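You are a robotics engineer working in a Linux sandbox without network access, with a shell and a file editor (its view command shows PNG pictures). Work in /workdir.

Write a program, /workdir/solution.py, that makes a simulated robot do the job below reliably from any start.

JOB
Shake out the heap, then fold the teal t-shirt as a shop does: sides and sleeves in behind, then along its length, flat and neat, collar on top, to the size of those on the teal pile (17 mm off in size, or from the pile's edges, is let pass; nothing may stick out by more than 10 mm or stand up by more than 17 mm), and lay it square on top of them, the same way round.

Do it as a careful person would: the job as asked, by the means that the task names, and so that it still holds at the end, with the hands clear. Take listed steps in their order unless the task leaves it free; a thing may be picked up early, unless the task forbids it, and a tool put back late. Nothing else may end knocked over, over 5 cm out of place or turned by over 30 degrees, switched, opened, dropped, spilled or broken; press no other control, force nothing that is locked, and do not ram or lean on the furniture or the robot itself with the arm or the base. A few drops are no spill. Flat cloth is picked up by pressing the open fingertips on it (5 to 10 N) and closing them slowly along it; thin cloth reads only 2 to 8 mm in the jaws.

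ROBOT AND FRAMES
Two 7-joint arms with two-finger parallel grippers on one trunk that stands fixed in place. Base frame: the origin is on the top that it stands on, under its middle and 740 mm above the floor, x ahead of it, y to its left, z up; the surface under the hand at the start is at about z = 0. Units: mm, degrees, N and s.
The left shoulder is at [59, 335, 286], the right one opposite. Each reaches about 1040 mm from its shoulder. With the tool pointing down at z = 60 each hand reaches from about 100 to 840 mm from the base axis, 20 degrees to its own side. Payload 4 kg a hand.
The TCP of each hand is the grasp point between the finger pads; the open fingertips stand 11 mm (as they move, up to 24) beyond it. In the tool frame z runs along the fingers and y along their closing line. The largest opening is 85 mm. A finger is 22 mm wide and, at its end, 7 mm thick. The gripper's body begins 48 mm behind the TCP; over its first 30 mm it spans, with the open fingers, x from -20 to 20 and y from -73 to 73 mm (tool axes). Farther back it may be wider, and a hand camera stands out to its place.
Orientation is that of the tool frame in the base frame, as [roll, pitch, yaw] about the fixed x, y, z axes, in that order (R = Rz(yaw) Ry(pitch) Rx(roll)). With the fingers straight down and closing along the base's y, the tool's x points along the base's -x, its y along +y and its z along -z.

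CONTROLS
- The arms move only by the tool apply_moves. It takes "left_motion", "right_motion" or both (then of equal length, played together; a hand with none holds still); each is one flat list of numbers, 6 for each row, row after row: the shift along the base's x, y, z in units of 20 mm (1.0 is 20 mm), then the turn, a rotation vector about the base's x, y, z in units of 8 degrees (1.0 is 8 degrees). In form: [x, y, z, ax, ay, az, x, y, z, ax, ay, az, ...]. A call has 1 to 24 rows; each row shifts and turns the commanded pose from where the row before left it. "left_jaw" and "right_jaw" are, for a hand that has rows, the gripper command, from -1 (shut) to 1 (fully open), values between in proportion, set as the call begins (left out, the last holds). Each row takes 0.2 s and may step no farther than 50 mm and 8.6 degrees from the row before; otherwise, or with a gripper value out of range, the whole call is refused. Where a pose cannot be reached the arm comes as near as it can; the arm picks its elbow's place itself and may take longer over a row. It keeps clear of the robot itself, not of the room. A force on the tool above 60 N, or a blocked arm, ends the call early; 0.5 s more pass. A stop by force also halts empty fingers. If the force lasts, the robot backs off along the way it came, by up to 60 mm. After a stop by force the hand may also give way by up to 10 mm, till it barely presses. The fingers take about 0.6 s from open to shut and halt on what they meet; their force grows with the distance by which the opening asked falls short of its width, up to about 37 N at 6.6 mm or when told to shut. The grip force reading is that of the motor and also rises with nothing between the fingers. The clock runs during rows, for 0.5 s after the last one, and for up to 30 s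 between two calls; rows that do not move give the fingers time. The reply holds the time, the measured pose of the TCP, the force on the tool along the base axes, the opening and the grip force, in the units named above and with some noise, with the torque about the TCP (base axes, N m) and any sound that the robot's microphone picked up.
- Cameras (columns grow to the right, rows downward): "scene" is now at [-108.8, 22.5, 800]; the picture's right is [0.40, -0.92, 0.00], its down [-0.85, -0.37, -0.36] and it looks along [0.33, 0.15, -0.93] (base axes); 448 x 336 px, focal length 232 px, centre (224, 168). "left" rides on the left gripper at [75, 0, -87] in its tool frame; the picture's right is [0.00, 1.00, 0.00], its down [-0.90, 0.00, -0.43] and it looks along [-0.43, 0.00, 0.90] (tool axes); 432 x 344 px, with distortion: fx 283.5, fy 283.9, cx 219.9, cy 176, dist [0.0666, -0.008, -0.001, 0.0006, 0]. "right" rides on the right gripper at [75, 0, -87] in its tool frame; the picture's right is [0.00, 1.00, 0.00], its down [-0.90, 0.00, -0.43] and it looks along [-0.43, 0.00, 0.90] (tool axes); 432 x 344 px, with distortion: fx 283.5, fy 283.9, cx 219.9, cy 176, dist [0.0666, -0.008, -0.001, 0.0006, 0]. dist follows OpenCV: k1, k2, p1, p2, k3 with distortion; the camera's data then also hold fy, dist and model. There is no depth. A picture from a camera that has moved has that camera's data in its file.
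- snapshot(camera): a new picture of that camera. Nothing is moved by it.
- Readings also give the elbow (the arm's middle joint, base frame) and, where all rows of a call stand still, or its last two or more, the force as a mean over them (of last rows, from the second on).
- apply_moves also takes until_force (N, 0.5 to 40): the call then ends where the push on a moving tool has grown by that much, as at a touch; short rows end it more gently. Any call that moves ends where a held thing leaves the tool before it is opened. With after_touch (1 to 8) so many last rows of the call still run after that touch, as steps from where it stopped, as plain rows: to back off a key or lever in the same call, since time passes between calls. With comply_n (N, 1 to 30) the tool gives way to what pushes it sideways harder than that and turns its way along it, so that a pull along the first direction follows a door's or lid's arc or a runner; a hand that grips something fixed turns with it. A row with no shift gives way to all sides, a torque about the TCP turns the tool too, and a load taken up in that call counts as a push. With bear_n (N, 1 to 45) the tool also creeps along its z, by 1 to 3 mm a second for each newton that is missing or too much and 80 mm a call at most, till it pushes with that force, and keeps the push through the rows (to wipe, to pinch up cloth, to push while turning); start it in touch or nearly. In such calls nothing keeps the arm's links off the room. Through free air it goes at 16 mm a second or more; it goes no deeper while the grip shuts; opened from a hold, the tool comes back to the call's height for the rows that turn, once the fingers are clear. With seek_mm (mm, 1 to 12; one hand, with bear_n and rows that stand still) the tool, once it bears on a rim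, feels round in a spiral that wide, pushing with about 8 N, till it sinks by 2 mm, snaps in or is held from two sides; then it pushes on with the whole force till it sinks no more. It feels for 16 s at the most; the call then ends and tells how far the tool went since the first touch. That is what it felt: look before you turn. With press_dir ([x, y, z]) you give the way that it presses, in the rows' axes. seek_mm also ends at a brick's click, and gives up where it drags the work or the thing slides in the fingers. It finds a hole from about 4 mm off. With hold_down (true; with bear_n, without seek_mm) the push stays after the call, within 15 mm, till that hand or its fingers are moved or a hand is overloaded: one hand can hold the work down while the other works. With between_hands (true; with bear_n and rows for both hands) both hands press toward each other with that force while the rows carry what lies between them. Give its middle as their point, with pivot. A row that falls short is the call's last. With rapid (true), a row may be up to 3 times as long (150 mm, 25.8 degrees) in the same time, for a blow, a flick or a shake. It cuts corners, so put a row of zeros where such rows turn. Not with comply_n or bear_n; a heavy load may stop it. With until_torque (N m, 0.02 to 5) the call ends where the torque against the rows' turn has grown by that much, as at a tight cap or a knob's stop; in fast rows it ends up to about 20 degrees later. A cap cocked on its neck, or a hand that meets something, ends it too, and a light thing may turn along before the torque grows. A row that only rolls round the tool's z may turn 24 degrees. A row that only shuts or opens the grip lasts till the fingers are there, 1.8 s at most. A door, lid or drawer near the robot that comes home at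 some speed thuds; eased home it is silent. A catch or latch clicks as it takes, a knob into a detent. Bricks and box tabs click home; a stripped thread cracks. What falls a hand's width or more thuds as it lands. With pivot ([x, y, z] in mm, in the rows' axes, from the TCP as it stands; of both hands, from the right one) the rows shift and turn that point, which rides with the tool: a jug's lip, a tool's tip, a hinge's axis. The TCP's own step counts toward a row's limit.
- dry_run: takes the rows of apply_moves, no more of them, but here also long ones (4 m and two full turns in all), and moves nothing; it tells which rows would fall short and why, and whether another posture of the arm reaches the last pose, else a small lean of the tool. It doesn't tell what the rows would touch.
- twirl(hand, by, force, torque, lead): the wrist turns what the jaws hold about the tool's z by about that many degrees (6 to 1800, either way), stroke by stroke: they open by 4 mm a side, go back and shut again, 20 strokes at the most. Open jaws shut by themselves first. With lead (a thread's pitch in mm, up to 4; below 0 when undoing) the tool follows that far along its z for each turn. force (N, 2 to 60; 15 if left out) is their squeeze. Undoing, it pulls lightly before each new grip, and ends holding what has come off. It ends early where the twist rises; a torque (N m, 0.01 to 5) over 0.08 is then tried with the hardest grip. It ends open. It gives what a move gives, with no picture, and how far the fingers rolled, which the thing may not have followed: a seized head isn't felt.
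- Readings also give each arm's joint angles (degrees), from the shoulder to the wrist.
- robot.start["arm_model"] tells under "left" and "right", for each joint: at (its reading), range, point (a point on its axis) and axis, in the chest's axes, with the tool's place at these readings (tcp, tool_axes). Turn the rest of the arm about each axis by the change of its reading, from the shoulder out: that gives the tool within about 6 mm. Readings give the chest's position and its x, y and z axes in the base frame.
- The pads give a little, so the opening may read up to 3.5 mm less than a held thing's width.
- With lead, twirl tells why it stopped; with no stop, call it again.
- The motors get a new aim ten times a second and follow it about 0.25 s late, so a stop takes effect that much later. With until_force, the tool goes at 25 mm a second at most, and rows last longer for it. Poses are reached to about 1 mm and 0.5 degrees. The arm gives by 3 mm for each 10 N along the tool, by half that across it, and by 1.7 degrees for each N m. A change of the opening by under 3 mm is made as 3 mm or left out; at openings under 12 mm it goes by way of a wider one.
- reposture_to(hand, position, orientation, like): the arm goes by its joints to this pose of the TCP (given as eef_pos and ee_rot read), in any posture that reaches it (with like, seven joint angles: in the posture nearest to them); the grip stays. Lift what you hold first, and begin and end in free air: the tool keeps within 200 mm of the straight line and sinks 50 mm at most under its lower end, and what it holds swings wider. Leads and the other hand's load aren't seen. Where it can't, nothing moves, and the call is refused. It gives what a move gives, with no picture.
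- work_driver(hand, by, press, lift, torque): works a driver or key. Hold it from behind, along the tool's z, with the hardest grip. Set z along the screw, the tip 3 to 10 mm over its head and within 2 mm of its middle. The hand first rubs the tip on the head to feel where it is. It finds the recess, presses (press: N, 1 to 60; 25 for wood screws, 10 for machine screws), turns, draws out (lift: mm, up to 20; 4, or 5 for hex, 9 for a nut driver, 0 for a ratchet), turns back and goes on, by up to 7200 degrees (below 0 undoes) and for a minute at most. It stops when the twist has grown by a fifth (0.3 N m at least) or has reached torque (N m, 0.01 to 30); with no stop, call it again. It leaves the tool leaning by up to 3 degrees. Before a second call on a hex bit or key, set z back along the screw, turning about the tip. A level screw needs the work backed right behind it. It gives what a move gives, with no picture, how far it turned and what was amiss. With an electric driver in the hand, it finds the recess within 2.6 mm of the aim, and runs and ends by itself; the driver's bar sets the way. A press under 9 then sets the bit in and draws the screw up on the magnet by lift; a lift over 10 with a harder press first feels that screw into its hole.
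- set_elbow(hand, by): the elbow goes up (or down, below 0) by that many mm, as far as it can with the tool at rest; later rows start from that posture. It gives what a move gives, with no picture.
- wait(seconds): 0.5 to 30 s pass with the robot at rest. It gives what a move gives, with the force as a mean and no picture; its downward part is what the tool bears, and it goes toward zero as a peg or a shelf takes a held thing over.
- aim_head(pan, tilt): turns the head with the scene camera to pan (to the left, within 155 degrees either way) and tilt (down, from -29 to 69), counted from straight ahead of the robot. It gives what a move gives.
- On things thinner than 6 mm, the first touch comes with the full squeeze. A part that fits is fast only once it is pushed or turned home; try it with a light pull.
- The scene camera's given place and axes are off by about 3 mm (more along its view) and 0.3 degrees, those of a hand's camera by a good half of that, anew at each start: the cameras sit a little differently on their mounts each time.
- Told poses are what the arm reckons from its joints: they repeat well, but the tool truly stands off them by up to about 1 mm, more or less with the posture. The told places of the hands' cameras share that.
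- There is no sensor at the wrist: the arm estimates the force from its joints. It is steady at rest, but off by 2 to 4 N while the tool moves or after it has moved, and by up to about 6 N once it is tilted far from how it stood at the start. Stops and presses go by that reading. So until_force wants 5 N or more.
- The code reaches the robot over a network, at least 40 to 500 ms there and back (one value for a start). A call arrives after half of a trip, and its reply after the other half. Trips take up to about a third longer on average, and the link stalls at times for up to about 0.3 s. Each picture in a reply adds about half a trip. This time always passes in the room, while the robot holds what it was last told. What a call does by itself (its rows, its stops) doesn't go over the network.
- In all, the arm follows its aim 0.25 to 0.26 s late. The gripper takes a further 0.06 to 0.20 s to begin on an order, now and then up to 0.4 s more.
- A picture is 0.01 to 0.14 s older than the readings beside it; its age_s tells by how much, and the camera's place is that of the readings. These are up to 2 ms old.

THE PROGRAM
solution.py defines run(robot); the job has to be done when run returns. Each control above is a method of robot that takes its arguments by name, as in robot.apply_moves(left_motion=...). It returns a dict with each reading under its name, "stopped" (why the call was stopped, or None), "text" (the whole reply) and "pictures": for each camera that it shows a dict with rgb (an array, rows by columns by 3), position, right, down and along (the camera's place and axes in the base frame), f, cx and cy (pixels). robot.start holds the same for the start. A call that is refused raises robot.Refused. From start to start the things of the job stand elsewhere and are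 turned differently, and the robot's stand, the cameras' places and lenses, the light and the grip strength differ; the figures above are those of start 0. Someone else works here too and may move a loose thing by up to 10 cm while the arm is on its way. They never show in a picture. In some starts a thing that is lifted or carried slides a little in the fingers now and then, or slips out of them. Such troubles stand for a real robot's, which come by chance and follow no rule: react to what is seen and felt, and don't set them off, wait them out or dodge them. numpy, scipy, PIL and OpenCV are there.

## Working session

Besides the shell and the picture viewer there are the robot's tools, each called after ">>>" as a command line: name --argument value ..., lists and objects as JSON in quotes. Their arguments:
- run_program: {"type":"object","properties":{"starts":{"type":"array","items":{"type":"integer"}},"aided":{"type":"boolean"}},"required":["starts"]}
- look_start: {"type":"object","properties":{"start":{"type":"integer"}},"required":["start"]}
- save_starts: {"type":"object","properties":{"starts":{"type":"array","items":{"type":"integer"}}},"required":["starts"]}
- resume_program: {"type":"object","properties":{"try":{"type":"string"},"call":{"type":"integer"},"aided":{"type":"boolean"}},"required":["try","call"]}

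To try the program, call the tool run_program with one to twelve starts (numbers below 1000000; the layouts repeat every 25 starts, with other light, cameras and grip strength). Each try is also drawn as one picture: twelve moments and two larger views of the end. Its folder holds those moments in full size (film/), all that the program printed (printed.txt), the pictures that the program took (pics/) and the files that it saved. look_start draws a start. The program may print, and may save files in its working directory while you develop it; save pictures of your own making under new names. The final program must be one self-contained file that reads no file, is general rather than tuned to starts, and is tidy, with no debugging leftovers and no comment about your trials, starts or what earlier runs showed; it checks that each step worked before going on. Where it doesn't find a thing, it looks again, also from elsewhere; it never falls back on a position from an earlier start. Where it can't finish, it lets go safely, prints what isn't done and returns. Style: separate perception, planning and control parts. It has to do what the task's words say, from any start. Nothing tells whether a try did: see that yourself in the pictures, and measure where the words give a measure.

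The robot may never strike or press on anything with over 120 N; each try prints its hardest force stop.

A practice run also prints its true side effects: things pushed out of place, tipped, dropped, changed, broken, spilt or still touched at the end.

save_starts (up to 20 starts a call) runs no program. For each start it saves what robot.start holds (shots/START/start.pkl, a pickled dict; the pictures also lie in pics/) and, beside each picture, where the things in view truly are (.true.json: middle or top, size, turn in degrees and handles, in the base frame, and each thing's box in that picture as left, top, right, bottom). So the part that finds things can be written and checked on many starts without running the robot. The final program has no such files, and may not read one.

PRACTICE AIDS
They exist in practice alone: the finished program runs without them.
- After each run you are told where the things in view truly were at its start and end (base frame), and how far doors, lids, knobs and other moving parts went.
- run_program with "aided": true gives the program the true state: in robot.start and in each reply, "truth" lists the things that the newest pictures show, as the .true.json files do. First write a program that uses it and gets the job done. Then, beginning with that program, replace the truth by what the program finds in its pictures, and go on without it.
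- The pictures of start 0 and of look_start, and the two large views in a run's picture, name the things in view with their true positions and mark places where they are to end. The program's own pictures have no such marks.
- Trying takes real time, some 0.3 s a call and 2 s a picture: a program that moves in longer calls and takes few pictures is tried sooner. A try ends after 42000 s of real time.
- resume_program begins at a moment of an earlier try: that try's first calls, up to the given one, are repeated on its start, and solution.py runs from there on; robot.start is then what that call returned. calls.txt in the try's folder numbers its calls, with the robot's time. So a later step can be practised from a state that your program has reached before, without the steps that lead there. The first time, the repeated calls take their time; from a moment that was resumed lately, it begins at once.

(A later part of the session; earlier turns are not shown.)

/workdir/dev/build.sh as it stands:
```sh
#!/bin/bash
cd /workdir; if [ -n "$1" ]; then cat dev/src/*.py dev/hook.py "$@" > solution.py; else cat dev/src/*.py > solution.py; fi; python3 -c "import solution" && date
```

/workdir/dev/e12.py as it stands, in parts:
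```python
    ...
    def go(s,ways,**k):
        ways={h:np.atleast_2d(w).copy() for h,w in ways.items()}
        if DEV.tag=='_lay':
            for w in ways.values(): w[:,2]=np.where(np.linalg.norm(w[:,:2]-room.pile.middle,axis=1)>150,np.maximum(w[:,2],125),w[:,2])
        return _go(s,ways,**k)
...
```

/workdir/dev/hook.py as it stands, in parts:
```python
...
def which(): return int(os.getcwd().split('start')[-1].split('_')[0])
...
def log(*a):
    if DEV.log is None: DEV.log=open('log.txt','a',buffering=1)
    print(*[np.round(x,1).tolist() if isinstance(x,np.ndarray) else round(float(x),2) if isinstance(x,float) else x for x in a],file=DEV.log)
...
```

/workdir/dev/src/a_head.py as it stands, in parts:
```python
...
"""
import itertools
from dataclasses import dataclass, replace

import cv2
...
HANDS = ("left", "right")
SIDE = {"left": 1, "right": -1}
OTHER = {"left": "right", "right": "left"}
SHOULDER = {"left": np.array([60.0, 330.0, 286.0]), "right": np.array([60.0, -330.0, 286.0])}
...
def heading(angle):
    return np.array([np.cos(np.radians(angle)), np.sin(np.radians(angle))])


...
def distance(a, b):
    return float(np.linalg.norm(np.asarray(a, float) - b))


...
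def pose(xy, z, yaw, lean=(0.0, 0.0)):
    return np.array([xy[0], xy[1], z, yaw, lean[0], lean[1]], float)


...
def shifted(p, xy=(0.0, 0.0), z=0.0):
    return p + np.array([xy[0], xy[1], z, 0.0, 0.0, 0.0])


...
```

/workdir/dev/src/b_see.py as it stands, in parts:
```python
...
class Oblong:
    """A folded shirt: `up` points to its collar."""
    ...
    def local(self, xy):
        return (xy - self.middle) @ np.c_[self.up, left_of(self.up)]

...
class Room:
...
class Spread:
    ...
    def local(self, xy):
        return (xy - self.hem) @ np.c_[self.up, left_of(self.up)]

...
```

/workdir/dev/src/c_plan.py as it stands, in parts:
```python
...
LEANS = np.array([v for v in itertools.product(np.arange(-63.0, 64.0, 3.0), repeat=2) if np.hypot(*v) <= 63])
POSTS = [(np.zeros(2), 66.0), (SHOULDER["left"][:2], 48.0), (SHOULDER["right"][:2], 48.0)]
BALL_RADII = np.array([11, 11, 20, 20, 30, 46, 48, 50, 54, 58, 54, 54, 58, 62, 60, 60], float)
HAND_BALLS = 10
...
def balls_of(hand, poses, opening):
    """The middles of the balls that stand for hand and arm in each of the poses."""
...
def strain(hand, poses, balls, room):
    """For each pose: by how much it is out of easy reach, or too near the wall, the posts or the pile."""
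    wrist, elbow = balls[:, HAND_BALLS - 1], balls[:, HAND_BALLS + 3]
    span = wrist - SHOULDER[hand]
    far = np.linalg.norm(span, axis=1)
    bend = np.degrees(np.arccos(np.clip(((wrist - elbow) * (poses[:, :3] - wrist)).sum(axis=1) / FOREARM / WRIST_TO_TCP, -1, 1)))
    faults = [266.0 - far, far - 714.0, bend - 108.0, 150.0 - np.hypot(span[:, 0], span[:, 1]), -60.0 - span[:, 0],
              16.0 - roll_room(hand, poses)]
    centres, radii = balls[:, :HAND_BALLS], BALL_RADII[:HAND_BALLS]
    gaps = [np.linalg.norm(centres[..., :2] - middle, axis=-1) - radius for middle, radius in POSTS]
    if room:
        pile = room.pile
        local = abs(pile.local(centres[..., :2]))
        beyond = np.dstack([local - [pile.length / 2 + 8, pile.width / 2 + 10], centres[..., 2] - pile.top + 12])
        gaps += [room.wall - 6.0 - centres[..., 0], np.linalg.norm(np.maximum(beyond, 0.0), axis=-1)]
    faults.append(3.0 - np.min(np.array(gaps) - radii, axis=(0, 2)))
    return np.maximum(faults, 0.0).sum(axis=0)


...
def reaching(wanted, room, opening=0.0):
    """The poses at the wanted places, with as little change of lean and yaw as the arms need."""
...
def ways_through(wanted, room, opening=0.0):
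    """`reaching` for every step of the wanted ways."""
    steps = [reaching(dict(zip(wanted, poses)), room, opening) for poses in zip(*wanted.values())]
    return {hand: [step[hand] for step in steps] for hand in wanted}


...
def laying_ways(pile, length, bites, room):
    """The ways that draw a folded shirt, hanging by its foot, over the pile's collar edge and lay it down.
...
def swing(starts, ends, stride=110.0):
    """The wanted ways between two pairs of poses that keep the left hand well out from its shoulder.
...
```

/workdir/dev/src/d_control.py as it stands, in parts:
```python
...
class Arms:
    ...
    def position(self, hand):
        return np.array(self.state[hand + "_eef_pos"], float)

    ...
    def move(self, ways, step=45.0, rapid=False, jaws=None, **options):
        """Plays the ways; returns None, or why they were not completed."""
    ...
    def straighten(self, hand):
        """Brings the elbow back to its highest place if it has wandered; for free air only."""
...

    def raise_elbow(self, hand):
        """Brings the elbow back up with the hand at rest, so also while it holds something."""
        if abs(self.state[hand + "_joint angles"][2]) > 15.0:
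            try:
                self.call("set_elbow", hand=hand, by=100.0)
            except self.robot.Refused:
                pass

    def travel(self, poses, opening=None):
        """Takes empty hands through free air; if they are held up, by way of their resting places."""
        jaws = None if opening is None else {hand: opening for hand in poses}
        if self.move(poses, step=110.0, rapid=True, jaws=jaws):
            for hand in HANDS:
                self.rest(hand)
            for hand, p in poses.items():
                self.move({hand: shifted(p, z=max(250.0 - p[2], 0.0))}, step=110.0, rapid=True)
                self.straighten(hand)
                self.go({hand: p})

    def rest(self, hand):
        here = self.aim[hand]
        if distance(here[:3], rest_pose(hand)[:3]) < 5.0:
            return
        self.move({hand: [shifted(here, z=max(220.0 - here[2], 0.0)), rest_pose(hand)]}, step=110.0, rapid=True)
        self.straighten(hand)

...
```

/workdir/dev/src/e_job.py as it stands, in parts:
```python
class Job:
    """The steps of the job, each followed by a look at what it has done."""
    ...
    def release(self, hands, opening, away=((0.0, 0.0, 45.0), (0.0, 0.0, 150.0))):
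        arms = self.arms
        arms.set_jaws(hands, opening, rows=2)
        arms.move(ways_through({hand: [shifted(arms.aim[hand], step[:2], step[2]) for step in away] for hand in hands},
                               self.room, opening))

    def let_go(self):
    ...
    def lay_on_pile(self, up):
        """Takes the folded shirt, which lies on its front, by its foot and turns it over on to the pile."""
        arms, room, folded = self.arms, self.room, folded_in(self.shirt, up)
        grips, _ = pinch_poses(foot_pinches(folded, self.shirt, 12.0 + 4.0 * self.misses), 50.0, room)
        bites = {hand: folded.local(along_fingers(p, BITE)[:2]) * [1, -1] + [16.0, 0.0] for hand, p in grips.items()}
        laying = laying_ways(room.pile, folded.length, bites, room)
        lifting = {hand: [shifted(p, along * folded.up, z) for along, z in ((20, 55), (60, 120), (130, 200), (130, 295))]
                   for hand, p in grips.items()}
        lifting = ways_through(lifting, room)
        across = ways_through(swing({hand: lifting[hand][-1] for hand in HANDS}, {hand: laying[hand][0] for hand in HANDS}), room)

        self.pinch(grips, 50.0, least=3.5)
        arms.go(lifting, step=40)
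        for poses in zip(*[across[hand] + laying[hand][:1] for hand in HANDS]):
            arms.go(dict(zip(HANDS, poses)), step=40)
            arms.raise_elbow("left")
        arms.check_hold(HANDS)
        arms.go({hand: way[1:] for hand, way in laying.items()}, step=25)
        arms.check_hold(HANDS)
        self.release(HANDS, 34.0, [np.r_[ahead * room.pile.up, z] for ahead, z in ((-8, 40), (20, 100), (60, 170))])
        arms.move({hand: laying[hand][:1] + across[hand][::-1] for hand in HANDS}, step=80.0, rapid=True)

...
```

>>> run_program --starts '[6,13,14,3,5,7,8,10]' --aided true

```text
start 6: the program ran to its end; ended at 138 s after 71 calls; force stops 0; side effects: none; picture: runs/015_start6/film.png
truly, at the start (base frame, mm): teal t-shirt middle [243.0, 221.0, 32.0], its own corners (two of the hem, then the upper outer ends) [[169.0, 193.0, 1.0], [236.0, 222.0, 1.0], [319.0, 141.0, 1.0], [168.0, 278.0, 1.0]], the middle of its top edge [330.0, 223.0, 5.0], 21% lying open; yellow duster middle [440.0, -220.0, 20.0], its own corners [[502.0, -212.0, 1.0], [578.0, -275.0, 17.0], [341.0, -325.0, 2.0], [389.0, -129.0, 1.0]], 27% lying open; folded teal t-shirt middle [135.0, 564.0, 52.0], turned -75.0 degrees; folded teal t-shirt middle [147.0, 567.0, 31.0], turned -73.0 degrees; folded teal t-shirt middle [140.0, 572.0, 10.0], turned -76.0 degrees
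truly, at the end (base frame, mm): teal t-shirt middle [243.0, 221.0, 32.0], its own corners (two of the hem, then the upper outer ends) [[169.0, 193.0, 1.0], [236.0, 222.0, 1.0], [319.0, 141.0, 1.0], [168.0, 278.0, 1.0]], the middle of its top edge [330.0, 223.0, 5.0], 21% lying open; leaflet middle [537.0, -620.0, 133.0], turned -90.0 degrees; folded teal t-shirt middle [135.0, 564.0, 52.0], turned -75.0 degrees; folded teal t-shirt middle [147.0, 567.0, 31.0], turned -73.0 degrees; folded teal t-shirt middle [140.0, 572.0, 10.0], turned -76.0 degrees; wooden caddy middle [228.0, -675.0, 35.0], turned -90.0 degrees; sanding block middle [107.0, -475.0, 18.0], turned -90.0 degrees
done

start 13: the program ran to its end; ended at 140 s after 75 calls; force stops 0; side effects: none; picture: runs/015_start13/film.png
truly, at the start (base frame, mm): teal t-shirt middle [246.0, 279.0, 32.0], its own corners (two of the hem, then the upper outer ends) [[170.0, 302.0, 1.0], [241.0, 284.0, 1.0], [258.0, 169.0, 1.0], [222.0, 370.0, 1.0]], the middle of its top edge [317.0, 227.0, 5.0], 21% lying open; yellow duster middle [440.0, -220.0, 20.0], its own corners [[502.0, -212.0, 1.0], [578.0, -275.0, 17.0], [341.0, -325.0, 2.0], [389.0, -129.0, 1.0]], 27% lying open; folded teal t-shirt middle [125.0, 548.0, 52.0], turned -71.0 degrees
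truly, at the end (base frame, mm): teal t-shirt middle [246.0, 279.0, 32.0], its own corners (two of the hem, then the upper outer ends) [[170.0, 302.0, 1.0], [241.0, 284.0, 1.0], [258.0, 169.0, 1.0], [222.0, 370.0, 1.0]], the middle of its top edge [317.0, 227.0, 5.0], 21% lying open; leaflet middle [537.0, -620.0, 133.0], turned -90.0 degrees; folded teal t-shirt middle [125.0, 548.0, 52.0], turned -71.0 degrees; folded teal t-shirt middle [135.0, 549.0, 31.0], turned -70.0 degrees; wooden caddy middle [228.0, -675.0, 35.0], turned -90.0 degrees; folded teal t-shirt middle [128.0, 554.0, 10.0], turned -73.0 degrees; sanding block middle [107.0, -475.0, 18.0], turned -90.0 degrees
done

start 14: the program ran to its end; ended at 112 s after 66 calls; force stops 0; side effects: none; picture: runs/015_start14/film.png
truly, at the start (base frame, mm): teal t-shirt middle [254.0, 244.0, 32.0], its own corners (two of the hem, then the upper outer ends) [[179.0, 272.0, 1.0], [249.0, 250.0, 1.0], [259.0, 134.0, 1.0], [235.0, 337.0, 1.0]], the middle of its top edge [321.0, 189.0, 5.0], 21% lying open; folded teal t-shirt middle [229.0, 592.0, 52.0], turned -59.0 degrees; folded teal t-shirt middle [238.0, 591.0, 31.0], turned -58.0 degrees; yellow duster middle [440.0, -170.0, 20.0], its own corners [[502.0, -162.0, 1.0], [578.0, -225.0, 17.0], [341.0, -274.0, 2.0], [389.0, -79.0, 1.0]], 27% lying open; folded teal t-shirt middle [231.0, 592.0, 10.0], turned -61.0 degrees
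truly, at the end (base frame, mm): teal t-shirt middle [254.0, 244.0, 32.0], its own corners (two of the hem, then the upper outer ends) [[179.0, 272.0, 1.0], [249.0, 250.0, 1.0], [259.0, 134.0, 1.0], [235.0, 337.0, 1.0]], the middle of its top edge [321.0, 189.0, 5.0], 21% lying open; folded teal t-shirt middle [229.0, 592.0, 52.0], turned -59.0 degrees; leaflet middle [538.0, -570.0, 133.0], turned -90.0 degrees; folded teal t-shirt middle [238.0, 591.0, 31.0], turned -58.0 degrees; folded teal t-shirt middle [231.0, 592.0, 10.0], turned -61.0 degrees; wooden caddy middle [228.0, -625.0, 35.0], turned -90.0 degrees; sanding block middle [107.0, -425.0, 18.0], turned -90.0 degrees
done

start 3: the program ran to its end; ended at 134 s after 66 calls; force stops 0; side effects: none; picture: runs/015_start3/film.png
truly, at the start (base frame, mm): teal t-shirt middle [235.0, 314.0, 32.0], its own corners (two of the hem, then the upper outer ends) [[156.0, 309.0, 1.0], [228.0, 318.0, 1.0], [285.0, 216.0, 1.0], [179.0, 391.0, 1.0]], the middle of its top edge [319.0, 292.0, 5.0], 20% lying open; folded teal t-shirt middle [267.0, 587.0, 52.0], turned -86.0 degrees; folded teal t-shirt middle [280.0, 590.0, 31.0], turned -84.0 degrees; folded teal t-shirt middle [273.0, 593.0, 10.0], turned -87.0 degrees; yellow duster middle [440.0, -170.0, 20.0], its own corners [[502.0, -162.0, 1.0], [578.0, -225.0, 17.0], [341.0, -275.0, 2.0], [389.0, -79.0, 1.0]], 27% lying open
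truly, at the end (base frame, mm): teal t-shirt middle [235.0, 314.0, 32.0], its own corners (two of the hem, then the upper outer ends) [[156.0, 309.0, 1.0], [228.0, 318.0, 1.0], [285.0, 216.0, 1.0], [179.0, 391.0, 1.0]], the middle of its top edge [319.0, 292.0, 5.0], 20% lying open; folded teal t-shirt middle [267.0, 587.0, 52.0], turned -86.0 degrees; leaflet middle [537.0, -570.0, 133.0], turned -90.0 degrees; folded teal t-shirt middle [280.0, 590.0, 31.0], turned -84.0 degrees; folded teal t-shirt middle [273.0, 593.0, 10.0], turned -87.0 degrees; wooden caddy middle [228.0, -625.0, 35.0], turned -90.0 degrees; sanding block middle [107.0, -425.0, 18.0], turned -90.0 degrees
done

start 5: the program ran to its end; ended at 168 s after 72 calls; force stops 0; side effects: none; picture: runs/015_start5/film.png
truly, at the start (base frame, mm): teal t-shirt middle [219.0, 62.0, 32.0], its own corners (two of the hem, then the upper outer ends) [[140.0, 71.0, 1.0], [213.0, 66.0, 1.0], [250.0, -44.0, 1.0], [178.0, 147.0, 1.0]], the middle of its top edge [297.0, 24.0, 5.0], 21% lying open; folded teal t-shirt middle [255.0, 320.0, 52.0], turned -85.0 degrees; folded teal t-shirt middle [268.0, 323.0, 31.0], turned -84.0 degrees; yellow duster middle [440.0, -420.0, 20.0], its own corners [[502.0, -412.0, 1.0], [578.0, -475.0, 17.0], [341.0, -525.0, 2.0], [389.0, -329.0, 1.0]], 27% lying open; folded teal t-shirt middle [261.0, 326.0, 10.0], turned -87.0 degrees
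truly, at the end (base frame, mm): teal t-shirt middle [219.0, 62.0, 32.0], its own corners (two of the hem, then the upper outer ends) [[140.0, 71.0, 1.0], [213.0, 66.0, 1.0], [250.0, -44.0, 1.0], [178.0, 147.0, 1.0]], the middle of its top edge [297.0, 24.0, 5.0], 21% lying open; yellow duster middle [440.0, -420.0, 20.0], its own corners [[502.0, -412.0, 1.0], [578.0, -475.0, 17.0], [341.0, -525.0, 2.0], [389.0, -329.0, 1.0]], 27% lying open; folded teal t-shirt middle [255.0, 320.0, 52.0], turned -85.0 degrees; folded teal t-shirt middle [268.0, 323.0, 31.0], turned -84.0 degrees; folded teal t-shirt middle [261.0, 326.0, 10.0], turned -87.0 degrees
done

start 7: the program ran to its end; ended at 121 s after 67 calls; force stops 0; side effects: none; picture: runs/015_start7/film.png
truly, at the start (base frame, mm): teal t-shirt middle [219.0, -14.0, 32.0], its own corners (two of the hem, then the upper outer ends) [[148.0, -50.0, 1.0], [211.0, -14.0, 1.0], [304.0, -85.0, 1.0], [138.0, 34.0, 1.0]], the middle of its top edge [305.0, -2.0, 5.0], 20% lying open; yellow duster middle [440.0, -520.0, 20.0], its own corners [[502.0, -512.0, 1.0], [578.0, -575.0, 17.0], [341.0, -624.0, 2.0], [389.0, -429.0, 1.0]], 27% lying open; folded teal t-shirt middle [237.0, 169.0, 52.0], turned -101.0 degrees; folded teal t-shirt middle [246.0, 158.0, 31.0], turned -100.0 degrees; folded teal t-shirt middle [241.0, 166.0, 10.0], turned -103.0 degrees
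truly, at the end (base frame, mm): teal t-shirt middle [219.0, -14.0, 32.0], its own corners (two of the hem, then the upper outer ends) [[148.0, -50.0, 1.0], [211.0, -14.0, 1.0], [304.0, -85.0, 1.0], [138.0, 34.0, 1.0]], the middle of its top edge [305.0, -2.0, 5.0], 20% lying open; yellow duster middle [440.0, -520.0, 20.0], its own corners [[502.0, -512.0, 1.0], [578.0, -575.0, 17.0], [341.0, -624.0, 2.0], [389.0, -429.0, 1.0]], 27% lying open
done

start 8: the program ran to its end; ended at 124 s after 66 calls; force stops 0; side effects: none; picture: runs/015_start8/film.png
truly, at the start (base frame, mm): teal t-shirt middle [228.0, 207.0, 32.0], its own corners (two of the hem, then the upper outer ends) [[148.0, 207.0, 1.0], [221.0, 211.0, 1.0], [272.0, 106.0, 1.0], [177.0, 287.0, 1.0]], the middle of its top edge [310.0, 180.0, 5.0], 21% lying open; folded teal t-shirt middle [249.0, 518.0, 52.0], turned -103.0 degrees; folded teal t-shirt middle [258.0, 507.0, 31.0], turned -101.0 degrees; folded teal t-shirt middle [253.0, 516.0, 10.0], turned -104.0 degrees; yellow duster middle [440.0, -220.0, 20.0], its own corners [[502.0, -212.0, 1.0], [578.0, -275.0, 17.0], [341.0, -325.0, 2.0], [389.0, -129.0, 1.0]], 27% lying open
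truly, at the end (base frame, mm): teal t-shirt middle [228.0, 207.0, 32.0], its own corners (two of the hem, then the upper outer ends) [[148.0, 207.0, 1.0], [221.0, 211.0, 1.0], [272.0, 106.0, 1.0], [177.0, 287.0, 1.0]], the middle of its top edge [310.0, 180.0, 5.0], 21% lying open; folded teal t-shirt middle [249.0, 518.0, 52.0], turned -103.0 degrees; folded teal t-shirt middle [258.0, 507.0, 31.0], turned -101.0 degrees; leaflet middle [537.0, -620.0, 133.0], turned -90.0 degrees; folded teal t-shirt middle [253.0, 516.0, 10.0], turned -104.0 degrees; wooden caddy middle [228.0, -675.0, 35.0], turned -90.0 degrees; sanding block middle [107.0, -475.0, 18.0], turned -90.0 degrees
done

start 10: the program ran to its end; ended at 129 s after 68 calls; force stops 0; side effects: none; picture: runs/015_start10/film.png
truly, at the start (base frame, mm): teal t-shirt middle [221.0, 47.0, 32.0], its own corners (two of the hem, then the upper outer ends) [[144.0, 27.0, 1.0], [214.0, 49.0, 1.0], [288.0, -41.0, 1.0], [153.0, 112.0, 1.0]], the middle of its top edge [308.0, 40.0, 5.0], 21% lying open; folded teal t-shirt middle [294.0, 278.0, 52.0], turned -114.0 degrees; folded teal t-shirt middle [301.0, 274.0, 31.0], turned -113.0 degrees; yellow duster middle [440.0, -420.0, 20.0], its own corners [[502.0, -412.0, 1.0], [578.0, -475.0, 17.0], [341.0, -525.0, 2.0], [389.0, -329.0, 1.0]], 27% lying open; folded teal t-shirt middle [297.0, 283.0, 10.0], turned -116.0 degrees
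truly, at the end (base frame, mm): teal t-shirt middle [221.0, 47.0, 32.0], its own corners (two of the hem, then the upper outer ends) [[144.0, 27.0, 1.0], [214.0, 49.0, 1.0], [288.0, -41.0, 1.0], [153.0, 112.0, 1.0]], the middle of its top edge [308.0, 40.0, 5.0], 21% lying open; yellow duster middle [440.0, -420.0, 20.0], its own corners [[502.0, -412.0, 1.0], [578.0, -475.0, 17.0], [341.0, -525.0, 2.0], [389.0, -329.0, 1.0]], 27% lying open; folded teal t-shirt middle [294.0, 278.0, 52.0], turned -114.0 degrees; folded teal t-shirt middle [301.0, 274.0, 31.0], turned -113.0 degrees; folded teal t-shirt middle [297.0, 283.0, 10.0], turned -116.0 degrees
done
```

```bash
cd /workdir; for s in 6 13 14 3 5 7 8 10; do echo == $s; awk '/^laying/{f=1} f' runs/015_start$s/log.txt | grep -v snap | sed -E 's/ r=[0-9]+//; s/ F\[[^]]*\]//g; s/ w[0-9.]+//g' | awk -v s=$s '{ if (s==13 || /!|felt|LAID|SETB|Trace/ || (/set_elbow/ && s==6)) print}' | cut -c1-230 | head -42; done
```

```text
== 6
[35] t=68.2 L[452, 417, 309] q[1, 13, 18, -80] | R[468, 280, 312] q[45, 39, -7, 55] set_elbow   ! ['left hand out of reach, approached as far as the arm can: row 1']
[37] t=70.5 L[412, 521, 306] q[-10, 13, 24, -66] | R[436, 384, 308] q[55, 45, -3, 51] set_elbow   ! ['left hand out of reach, approached as far as the arm can: row 1']
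[39] t=73.0 L[332, 624, 303] q[-24, 14, 29, -48] | R[362, 487, 304] q[67, 52, 0, 42] set_elbow   ! ['left hand out of reach, approached as far as the arm can: row 1']
[41] t=75.9 L[266, 676, 301] q[-33, 14, 33, -37] | R[299, 539, 302] q[75, 56, 4, 36] set_elbow   ! ['left hand out of reach, approached as far as the arm can: row 1']
LAID
felt 30.0
SETBACK in finish : its print is not on top
== 13
laying [-84.0, 70.0] [-84.0, -61.7] [19.3, 585.4, 107.8, 289.7, 0.0, 0.0] [69.3, 456.6, 107.8, -70.3, -21.0, 18.0]
[30] t=53.6 L[385, 154, 222] q[74, 20, 61, -94] | R[385, 16, 223] q[31, 19, -6, 66]
[31] t=57.1 L[386, 154, 221] q[28, 13, 0, -117] | R[385, 16, 223] q[31, 19, -6, 66] reposture_to
[32] t=57.9 L[385, 154, 125] q[28, 23, 0, -118] | R[385, 16, 128] q[30, 28, -6, 76]
[33] t=59.7 L[385, 154, 126] q[28, 23, 0, -118] | R[385, 16, 128] q[30, 28, -6, 76]
[34] t=62.8 L[256, 154, 316] q[38, -5, -2, -131] | R[256, 16, 318] q[43, 1, -6, 47]
[35] t=65.2 L[439, 205, 314] q[25, 12, 8, -108] | R[443, 67, 318] q[36, 22, 0, 63]
[36] t=67.1 L[459, 308, 312] q[14, 12, 13, -95] | R[471, 170, 315] q[41, 30, -1, 60]
[37] t=68.2 L[452, 411, 310] q[3, 12, 19, -83] | R[472, 273, 313] q[49, 38, 0, 57]
[38] t=69.1 L[452, 410, 310] q[3, 12, 19, -83] | R[471, 273, 313] q[49, 38, 0, 57] set_elbow   ! ['left hand out of reach, approached as far as the arm can: row 1']
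[39] t=70.2 L[415, 513, 308] q[-8, 13, 24, -70] | R[443, 377, 311] q[57, 45, 0, 52]
[40] t=71.1 L[415, 513, 308] q[-8, 13, 24, -70] | R[443, 376, 311] q[57, 45, 0, 52] set_elbow   ! ['left hand out of reach, approached as far as the arm can: row 1']
[41] t=72.6 L[339, 615, 306] q[-21, 13, 30, -54] | R[376, 480, 308] q[68, 53, 4, 44]
[42] t=73.4 L[339, 615, 306] q[-21, 13, 30, -54] | R[376, 479, 308] q[68, 53, 4, 44] set_elbow   ! ['left hand out of reach, approached as far as the arm can: row 1']
[43] t=75.3 L[249, 667, 305] q[-32, 12, 35, -40] | R[289, 531, 307] q[78, 56, 9, 35]
[44] t=76.2 L[249, 667, 305] q[-32, 12, 35, -40] | R[289, 531, 306] q[78, 56, 9, 35] set_elbow   ! ['left hand out of reach, approached as far as the arm can: row 1']
[45] t=80.8 L[20, 587, 108] q[-67, 16, 39, 13] | R[69, 457, 110] q[79, 69, -5, 34]
[46] t=82.9 L[19, 587, 108] q[-67, 16, 39, 13] | R[69, 457, 110] q[79, 69, -5, 34]
[47] t=83.8 L[11, 583, 149] q[-61, 9, 44, 4] | R[66, 455, 128] q[77, 67, -7, 36]   ! ["right hand out of reach, approached as far as the arm can: row 1 (row 1: the arm would meet the robot's body; short by 22.0 mm and 4.0 degrees)
[48] t=88.2 L[440, 208, 314] q[25, 12, 9, -107] | R[444, 69, 318] q[36, 22, 0, 63]
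LAID
[49] t=90.2 L[440, 207, 314] q[25, 12, 9, -107] | R[339, -519, 380] q[-2, 2, 34, 17]
[50] t=92.6 L[441, 208, 314] q[25, 12, 9, -107] | R[340, -520, 380] q[-25, 3, 9, 15] reposture_to
[51] t=95.4 L[121, 597, 271] q[37, -48, 61, -5] | R[340, -520, 380] q[-25, 3, 9, 15]
[52] t=101.9 L[121, 595, 272] q[-73, -2, 3, 56] | R[340, -520, 380] q[-25, 3, 9, 15] reposture_to
[53] t=103.2 L[121, 595, 117] q[-77, 14, 0, 58] | R[340, -520, 380] q[-25, 3, 9, 15]
[54] t=104.0 L[121, 595, 114] q[-77, 15, 0, 58] | R[340, -520, 380] q[-25, 3, 9, 15]
[55] t=104.8 L[121, 595, 110] q[-77, 15, 0, 58] | R[340, -520, 380] q[-25, 3, 9, 15]
[56] t=105.5 L[121, 595, 105] q[-77, 16, 0, 58] | R[340, -520, 380] q[-25, 3, 9, 15]
[57] t=106.2 L[121, 595, 102] q[-77, 17, 0, 58] | R[340, -520, 380] q[-25, 3, 9, 15]
[58] t=107.0 L[121, 595, 98] q[-77, 17, 0, 58] | R[340, -520, 380] q[-25, 3, 9, 15]
[59] t=107.8 L[121, 595, 94] q[-77, 18, 0, 58] | R[340, -520, 380] q[-25, 3, 9, 15]
[60] t=108.5 L[121, 595, 89] q[-77, 19, 0, 58] | R[340, -520, 380] q[-25, 3, 9, 15]
felt 30.0
[61] t=113.9 L[125, 501, 139] q[-59, 8, -2, 28] | R[340, -520, 380] q[-25, 3, 9, 15]
[62] t=119.7 L[74, 578, 87] q[-89, 17, -3, 65] | R[340, -520, 380] q[-25, 3, 9, 15]
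[63] t=121.0 L[73, 578, 192] q[-90, 1, -3, 67] | R[340, -520, 380] q[-25, 3, 9, 15]
[64] t=122.5 L[83, 520, 295] q[-97, -21, 7, 74] | R[340, -520, 380] q[-25, 3, 9, 15]
[66] t=123.9 L[182, 451, 299] q[-124, -60, -31, 38] | R[340, -520, 380] q[-25, 3, 9, 15]
[68] t=130.2 L[183, 452, 300] q[0, -18, 0, -66] | R[340, -520, 380] q[-25, 3, 9, 15] reposture_to
[69] t=131.7 L[183, 559, 314] q[0, -9, 45, -18] | R[340, -520, 380] q[-25, 3, 9, 15]
[71] t=134.9 L[182, 559, 315] q[-49, -5, 3, -9] | R[340, -520, 380] q[-25, 3, 9, 15] reposture_to
== 14
[30] t=49.5 L[449, 422, 310] q[1, 12, 18, -87] | R[481, 293, 312] q[50, 38, 0, 63] set_elbow   ! ['left hand out of reach, approached as far as the arm can: row 1']
[32] t=51.8 L[417, 509, 307] q[-8, 13, 23, -79] | R[462, 383, 309] q[58, 44, 0, 62] set_elbow   ! ['left hand out of reach, approached as far as the arm can: row 1']
[34] t=53.8 L[372, 596, 305] q[-18, 15, 28, -70] | R[430, 472, 306] q[66, 51, 4, 58] set_elbow   ! ['left hand out of reach, approached as far as the arm can: row 1']
[36] t=56.3 L[386, 640, 304] q[-23, 20, 29, -68] | R[449, 517, 304] q[67, 58, 5, 59] set_elbow   ! ['left hand out of reach, approached as far as the arm can: row 1']
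LAID
felt 30.0
SETBACK in finish : its print is not on top
== 3
[31] t=60.8 L[446, 437, 310] q[-1, 13, 17, -72] | R[450, 296, 313] q[54, 35, 1, 50] set_elbow   ! ['left hand out of reach, approached as far as the arm can: row 1']
[33] t=64.2 L[406, 529, 308] q[-12, 13, 22, -58] | R[412, 389, 309] q[64, 41, 5, 42] set_elbow   ! ['left hand out of reach, approached as far as the arm can: row 1']
[35] t=67.6 L[402, 622, 305] q[-23, 20, 25, -46] | R[409, 480, 308] q[70, 50, 9, 35] set_elbow   ! ['left hand out of reach, approached as far as the arm can: row 1']
[37] t=70.8 L[418, 668, 304] q[-27, 26, 25, -42] | R[425, 526, 307] q[70, 58, 11, 33] set_elbow   ! ['left hand out of reach, approached as far as the arm can: row 1']
LAID
felt 30.0
SETBACK in finish : its print is not on top
== 5
[38] t=91.6 L[456, 281, 309] q[15, 12, 16, -90] | R[466, 144, 311] q[42, 35, -1, 51] set_elbow   ! ['left hand out of reach, approached as far as the arm can: row 1']
[40] t=94.4 L[457, 367, 307] q[4, 14, 20, -76] | R[470, 230, 308] q[48, 48, -1, 45] set_elbow   ! ['left hand out of reach, approached as far as the arm can: row 1']
[42] t=97.8 L[406, 410, 306] q[-1, 9, 23, -69] | R[420, 273, 306] q[55, 50, 0, 40] set_elbow   ! ['left hand out of reach, approached as far as the arm can: row 1']
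LAID
felt 30.0
SETBACK in finish : its print is not on top
== 7
LAID
felt 30.0
SETBACK in finish : its print is not on top
== 8
[33] t=64.4 L[453, 405, 308] q[2, 13, 17, -67] | R[434, 269, 310] q[56, 36, 4, 33] set_elbow   ! ['left hand out of reach, approached as far as the arm can: row 1']
[35] t=66.7 L[420, 505, 306] q[-9, 13, 21, -48] | R[392, 370, 306] q[67, 44, 8, 19] set_elbow   ! ['left hand out of reach, approached as far as the arm can: row 1']
[37] t=68.8 L[417, 556, 304] q[-15, 16, 22, -39] | R[385, 420, 304] q[70, 52, 10, 14] set_elbow   ! ['left hand out of reach, approached as far as the arm can: row 1']
LAID
felt 30.0
SETBACK in finish : its print is not on top
== 10
LAID
felt 30.0
SETBACK in finish : its print is not on top
```

```bash
cd /workdir; python3 - <<'E'
def sub(path,old,new,count=1):
    s=open(path).read(); assert old in s,(path,old[:60]); open(path,'w').write(s.replace(old,new,count))
A,B,C,D,E=['dev/src/'+n+'.py' for n in ('a_head','b_see','c_plan','d_control','e_job')]
s=open(D).read(); a=s.index('    def raise_elbow'); b=s.index('    def travel'); open(D,'w').write(s[:a]+s[b:])
sub(A,'import itertools\n','import itertools\nfrom contextlib import suppress\n')
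sub(E,'''        arms.go(lifting, step=40)
        for poses in zip(*[across[hand] + laying[hand][:1] for hand in HANDS]):
            arms.go(dict(zip(HANDS, poses)), step=40)
            arms.raise_elbow("left")
''','''        arms.go({hand: lifting[hand] + across[hand] + laying[hand][:1] for hand in HANDS}, step=40)
''')
sub(E,'''        arms.move(ways_through({hand: [shifted(arms.aim[hand], step[:2], step[2]) for step in away] for hand in hands},
                               self.room, opening))
''','''        wanted = {hand: [shifted(arms.aim[hand], step[:2], step[2]) for step in away] for hand in hands}
        with suppress(Setback):
            arms.go(ways_through(wanted, self.room, opening), holding=False)
''')
sub(C,'''POSTS = [(np.zeros(2), 66.0), (SHOULDER["left"][:2], 48.0), (SHOULDER["right"][:2], 48.0)]
''','''TRUNK_RADIUS, BASE_RADIUS = 66.0, 48.0
''')
sub(C,'''    gaps = [np.linalg.norm(centres[..., :2] - middle, axis=-1) - radius for middle, radius in POSTS]
''','''    posts = [(np.zeros(2), TRUNK_RADIUS), (SHOULDER[hand][:2], BASE_RADIUS), (SHOULDER[OTHER[hand]][:2], BASE_RADIUS + 9.0)]
    gaps = [np.linalg.norm(centres[..., :2] - middle, axis=-1) - radius for middle, radius in posts]
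''')
E
cat > dev/e13.py <<'E'
def main(robot):
    job=Job(robot); arms=job.arms; k=[3,8,1,14,9,6].index(which())
    P=[(x,y,a) for y in (170,260,350,440,530,615) for x in (125,175,230,300) for a in (-25,5,32)]
    def ok(p):
        o=Oblong(np.array(p[:2],float),heading(p[2]),189,229,54)
        d=lambda q:np.linalg.norm(np.maximum(abs(o.local(np.array(q,float)))-[114.5,94.5],0))
        return d((60,330))>72 and d((0,0))>80
    P=[p for p in P if ok(p)][k::6]
    for p in P:
        pile=Oblong(np.array(p[:2],float),heading(p[2]),180,220,54); room=job.room=Room(648,None,pile)
        line=job.line=min(p[1]-345.,110.)
        start={h:pose((255,line+SIDE[h]*68),315,{'left':270.,'right':-90.}[h],(0,21*(h=='right'))) for h in HANDS}
        start=reaching(start,room)
        log('PILE',p)
        try:
            arms.travel(start,0.)
            for h in HANDS: arms.straighten(h)
            laying=laying_ways(pile,224,{'left':np.array([-84.,70]),'right':np.array([-84.,-62])},room)
            across=ways_through(swing(start,{h:laying[h][0] for h in HANDS}),room)
            last={h:w[-1][None] for h,w in laying.items()}
            log('  plan',*[w[-1] for w in laying.values()],'strain',[float(strain(h,q,balls_of(h,q,0.),room)[0].round()) for h,q in last.items()])
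            arms.go({h:across[h]+laying[h][:1] for h in HANDS},step=40)
            arms.go({h:w[1:] for h,w in laying.items()},step=40)
            log('  laid',[round(distance(arms.position(h),laying[h][-1][:3])) for h in HANDS])
            job.release(HANDS,34.,[np.r_[a*pile.up,z] for a,z in ((-8,40),(20,100),(60,170))])
            arms.move({h:laying[h][:1]+across[h][::-1] for h in HANDS},step=80.,rapid=True)
        except Setback as e:
            log('  FAIL',str(e))
            arms.move({h:shifted(arms.aim[h],(150,0),150) for h in HANDS})
            for h in HANDS[::-1]: arms.rest(h)
    print('done')
E
dev/build.sh dev/e13.py; python3 dev/mock.py 014_start3 | grep -v laid | tail -30
```

```text
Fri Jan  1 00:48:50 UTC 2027
done
cpu 11 sim 117
PILE (125, 170, 32)
laying [-84.0, 70.0] [-84.0, -62.0] [29.6, 183.4, 106.0, 296.1, -54.0, 6.0] [89.9, 68.0, 106.0, -58.0, -12.0, 18.0]
  plan [29.6, 183.4, 106.0, 296.1, -54.0, 6.0] [89.9, 68.0, 106.0, -58.0, -12.0, 18.0] strain [0.0, 0.0]
PILE (300, 170, -25)
laying [-84.0, 70.0] [-84.0, -62.0] [255.9, 271.4, 106.0, 245.0, -9.0, -9.0] [196.8, 146.0, 106.0, -115.0, 3.0, 12.0]
  plan [255.9, 271.4, 106.0, 245.0, -9.0, -9.0] [196.8, 146.0, 106.0, -115.0, 3.0, 12.0] strain [0.0, 0.0]
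PILE (300, 350, -25)
laying [-84.0, 70.0] [-84.0, -62.0] [255.1, 451.4, 106.0, 245.0, -6.0, -9.0] [196.0, 326.0, 106.0, -115.0, 6.0, 12.0]
  plan [255.1, 451.4, 106.0, 245.0, -6.0, -9.0] [196.0, 326.0, 106.0, -115.0, 6.0, 12.0] strain [0.0, 0.0]
PILE (300, 440, 5)
laying [-84.0, 70.0] [-84.0, -62.0] [210.2, 504.9, 106.0, 275.0, 0.0, -9.0] [221.7, 366.8, 106.0, -85.0, 0.0, 15.0]
  plan [210.2, 504.9, 106.0, 275.0, 0.0, -9.0] [221.7, 366.8, 106.0, -85.0, 0.0, 15.0] strain [0.0, 0.0]
PILE (175, 530, 32)
laying [-84.0, 70.0] [-84.0, -62.0] [65.8, 546.5, 106.0, 302.0, 3.0, -6.0] [139.1, 428.8, 106.0, -58.0, -9.0, 15.0]
  plan [65.8, 546.5, 106.0, 302.0, 3.0, -6.0] [139.1, 428.8, 106.0, -58.0, -9.0, 15.0] strain [0.0, 0.0]
PILE (300, 530, 32)
laying [-84.0, 70.0] [-84.0, -62.0] [190.8, 546.5, 106.0, 302.0, 3.0, -6.0] [262.4, 428.0, 106.0, -58.0, -3.0, 18.0]
  plan [190.8, 546.5, 106.0, 302.0, 3.0, -6.0] [262.4, 428.0, 106.0, -58.0, -3.0, 18.0] strain [0.0, 0.0]
PILE (175, 615, 32)
laying [-84.0, 70.0] [-84.0, -62.0] [66.7, 629.9, 106.0, 302.0, 0.0, 0.0] [139.0, 509.9, 106.0, -58.0, -9.0, 30.0]
  plan [66.7, 629.9, 106.0, 302.0, 0.0, 0.0] [139.0, 509.9, 106.0, -58.0, -9.0, 30.0] strain [0.0, 0.0]
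PILE (300, 615, 32)
laying [-84.0, 70.0] [-84.0, -62.0] [191.7, 629.9, 106.0, 302.0, 0.0, 0.0] [258.4, 510.0, 106.0, -58.0, 12.0, 30.0]
  plan [191.7, 629.9, 106.0, 302.0, 0.0, 0.0] [258.4, 510.0, 106.0, -58.0, 12.0, 30.0] strain [0.0, 0.0]
```

>>> run_program --starts '[3,8,1,14,9,6]' --aided true

```text
start 3: the program ran to its end; ended at 198 s after 60 calls; force stops 0; side effects: none; picture: runs/016_start3/film.png
truly, at the start (base frame, mm): teal t-shirt middle [235.0, 314.0, 32.0], its own corners (two of the hem, then the upper outer ends) [[156.0, 309.0, 1.0], [228.0, 318.0, 1.0], [285.0, 216.0, 1.0], [179.0, 391.0, 1.0]], the middle of its top edge [319.0, 292.0, 5.0], 20% lying open; folded teal t-shirt middle [267.0, 587.0, 52.0], turned -86.0 degrees; folded teal t-shirt middle [280.0, 590.0, 31.0], turned -84.0 degrees; folded teal t-shirt middle [273.0, 593.0, 10.0], turned -87.0 degrees; yellow duster middle [440.0, -170.0, 20.0], its own corners [[502.0, -162.0, 1.0], [578.0, -225.0, 17.0], [341.0, -275.0, 2.0], [389.0, -79.0, 1.0]], 27% lying open
truly, at the end (base frame, mm): teal t-shirt middle [234.0, 315.0, 30.0], its own corners (two of the hem, then the upper outer ends) [[156.0, 309.0, 1.0], [228.0, 317.0, 1.0], [286.0, 216.0, 1.0], [179.0, 391.0, 1.0]], the middle of its top edge [320.0, 292.0, 5.0], 20% lying open; yellow duster middle [440.0, -170.0, 20.0], its own corners [[502.0, -162.0, 1.0], [578.0, -225.0, 17.0], [341.0, -275.0, 2.0], [389.0, -79.0, 1.0]], 27% lying open
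done

start 8: the program ran to its end; ended at 137 s after 46 calls; force stops 0; side effects: none; picture: runs/016_start8/film.png
truly, at the start (base frame, mm): teal t-shirt middle [228.0, 207.0, 32.0], its own corners (two of the hem, then the upper outer ends) [[148.0, 207.0, 1.0], [221.0, 211.0, 1.0], [272.0, 106.0, 1.0], [177.0, 287.0, 1.0]], the middle of its top edge [310.0, 180.0, 5.0], 21% lying open; folded teal t-shirt middle [249.0, 518.0, 52.0], turned -103.0 degrees; folded teal t-shirt middle [258.0, 507.0, 31.0], turned -101.0 degrees; folded teal t-shirt middle [253.0, 516.0, 10.0], turned -104.0 degrees; yellow duster middle [440.0, -220.0, 20.0], its own corners [[502.0, -212.0, 1.0], [578.0, -275.0, 17.0], [341.0, -325.0, 2.0], [389.0, -129.0, 1.0]], 27% lying open
truly, at the end (base frame, mm): teal t-shirt middle [225.0, 208.0, 30.0], its own corners (two of the hem, then the upper outer ends) [[148.0, 207.0, 1.0], [221.0, 211.0, 1.0], [272.0, 106.0, 1.0], [177.0, 287.0, 1.0]], the middle of its top edge [310.0, 180.0, 5.0], 21% lying open; yellow duster middle [440.0, -220.0, 20.0], its own corners [[502.0, -212.0, 1.0], [578.0, -275.0, 17.0], [341.0, -325.0, 2.0], [389.0, -129.0, 1.0]], 27% lying open; folded teal t-shirt middle [249.0, 518.0, 52.0], turned -103.0 degrees; folded teal t-shirt middle [258.0, 507.0, 31.0], turned -101.0 degrees
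done

start 1: the program ran to its end; ended at 149 s after 45 calls; force stops 0; side effects: none; picture: runs/016_start1/film.png
truly, at the start (base frame, mm): teal t-shirt middle [221.0, 181.0, 32.0], its own corners (two of the hem, then the upper outer ends) [[142.0, 186.0, 1.0], [215.0, 185.0, 1.0], [258.0, 77.0, 1.0], [176.0, 264.0, 1.0]], the middle of its top edge [302.0, 148.0, 5.0], 21% lying open; folded teal t-shirt middle [231.0, 576.0, 52.0], turned -97.0 degrees; folded teal t-shirt middle [240.0, 569.0, 31.0], turned -95.0 degrees; folded teal t-shirt middle [235.0, 573.0, 10.0], turned -98.0 degrees; yellow duster middle [440.0, -220.0, 20.0], its own corners [[502.0, -212.0, 1.0], [578.0, -275.0, 17.0], [341.0, -324.0, 2.0], [389.0, -129.0, 1.0]], 27% lying open
truly, at the end (base frame, mm): teal t-shirt middle [219.0, 180.0, 30.0], its own corners (two of the hem, then the upper outer ends) [[142.0, 186.0, 1.0], [215.0, 185.0, 1.0], [258.0, 77.0, 1.0], [176.0, 264.0, 1.0]], the middle of its top edge [302.0, 148.0, 5.0], 21% lying open; yellow duster middle [440.0, -220.0, 20.0], its own corners [[502.0, -212.0, 1.0], [578.0, -275.0, 17.0], [341.0, -324.0, 2.0], [389.0, -129.0, 1.0]], 27% lying open
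done

start 14: the program ran to its end; ended at 162 s after 52 calls; force stops 0; side effects: none; picture: runs/016_start14/film.png
truly, at the start (base frame, mm): teal t-shirt middle [254.0, 244.0, 32.0], its own corners (two of the hem, then the upper outer ends) [[179.0, 272.0, 1.0], [249.0, 250.0, 1.0], [259.0, 134.0, 1.0], [235.0, 337.0, 1.0]], the middle of its top edge [321.0, 189.0, 5.0], 21% lying open; folded teal t-shirt middle [229.0, 592.0, 52.0], turned -59.0 degrees; folded teal t-shirt middle [238.0, 591.0, 31.0], turned -58.0 degrees; yellow duster middle [440.0, -170.0, 20.0], its own corners [[502.0, -162.0, 1.0], [578.0, -225.0, 17.0], [341.0, -274.0, 2.0], [389.0, -79.0, 1.0]], 27% lying open; folded teal t-shirt middle [231.0, 592.0, 10.0], turned -61.0 degrees
truly, at the end (base frame, mm): teal t-shirt middle [254.0, 244.0, 32.0], its own corners (two of the hem, then the upper outer ends) [[179.0, 272.0, 1.0], [249.0, 250.0, 1.0], [259.0, 134.0, 1.0], [235.0, 337.0, 1.0]], the middle of its top edge [321.0, 189.0, 5.0], 21% lying open; yellow duster middle [440.0, -170.0, 20.0], its own corners [[502.0, -162.0, 1.0], [578.0, -225.0, 17.0], [341.0, -274.0, 2.0], [389.0, -79.0, 1.0]], 27% lying open
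done

start 9: the program ran to its end; ended at 154 s after 46 calls; force stops 0; side effects: none; picture: runs/016_start9/film.png
truly, at the start (base frame, mm): teal t-shirt middle [259.0, 223.0, 32.0], its own corners (two of the hem, then the upper outer ends) [[181.0, 241.0, 1.0], [253.0, 228.0, 1.0], [278.0, 114.0, 1.0], [228.0, 312.0, 1.0]], the middle of its top edge [333.0, 177.0, 5.0], 20% lying open; folded teal t-shirt middle [241.0, 493.0, 52.0], turned -102.0 degrees; folded teal t-shirt middle [250.0, 483.0, 31.0], turned -101.0 degrees; folded teal t-shirt middle [245.0, 491.0, 10.0], turned -104.0 degrees; yellow duster middle [440.0, -220.0, 20.0], its own corners [[502.0, -212.0, 1.0], [578.0, -275.0, 17.0], [341.0, -325.0, 2.0], [389.0, -129.0, 1.0]], 27% lying open
truly, at the end (base frame, mm): teal t-shirt middle [259.0, 223.0, 32.0], its own corners (two of the hem, then the upper outer ends) [[181.0, 241.0, 1.0], [253.0, 228.0, 1.0], [278.0, 114.0, 1.0], [228.0, 312.0, 1.0]], the middle of its top edge [333.0, 177.0, 5.0], 20% lying open; yellow duster middle [440.0, -220.0, 20.0], its own corners [[502.0, -212.0, 1.0], [578.0, -275.0, 17.0], [341.0, -325.0, 2.0], [389.0, -129.0, 1.0]], 27% lying open; folded teal t-shirt middle [241.0, 493.0, 52.0], turned -102.0 degrees; folded teal t-shirt middle [250.0, 483.0, 31.0], turned -101.0 degrees
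done

start 6: the program ran to its end; ended at 138 s after 45 calls; force stops 0; side effects: none; picture: runs/016_start6/film.png
truly, at the start (base frame, mm): teal t-shirt middle [243.0, 221.0, 32.0], its own corners (two of the hem, then the upper outer ends) [[169.0, 193.0, 1.0], [236.0, 222.0, 1.0], [319.0, 141.0, 1.0], [168.0, 278.0, 1.0]], the middle of its top edge [330.0, 223.0, 5.0], 21% lying open; yellow duster middle [440.0, -220.0, 20.0], its own corners [[502.0, -212.0, 1.0], [578.0, -275.0, 17.0], [341.0, -325.0, 2.0], [389.0, -129.0, 1.0]], 27% lying open; folded teal t-shirt middle [135.0, 564.0, 52.0], turned -75.0 degrees; folded teal t-shirt middle [147.0, 567.0, 31.0], turned -73.0 degrees; folded teal t-shirt middle [140.0, 572.0, 10.0], turned -76.0 degrees
truly, at the end (base frame, mm): teal t-shirt middle [243.0, 221.0, 32.0], its own corners (two of the hem, then the upper outer ends) [[169.0, 193.0, 1.0], [236.0, 222.0, 1.0], [319.0, 141.0, 1.0], [168.0, 278.0, 1.0]], the middle of its top edge [330.0, 223.0, 5.0], 21% lying open; yellow duster middle [440.0, -220.0, 20.0], its own corners [[502.0, -212.0, 1.0], [578.0, -275.0, 17.0], [341.0, -325.0, 2.0], [389.0, -129.0, 1.0]], 27% lying open
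done
```

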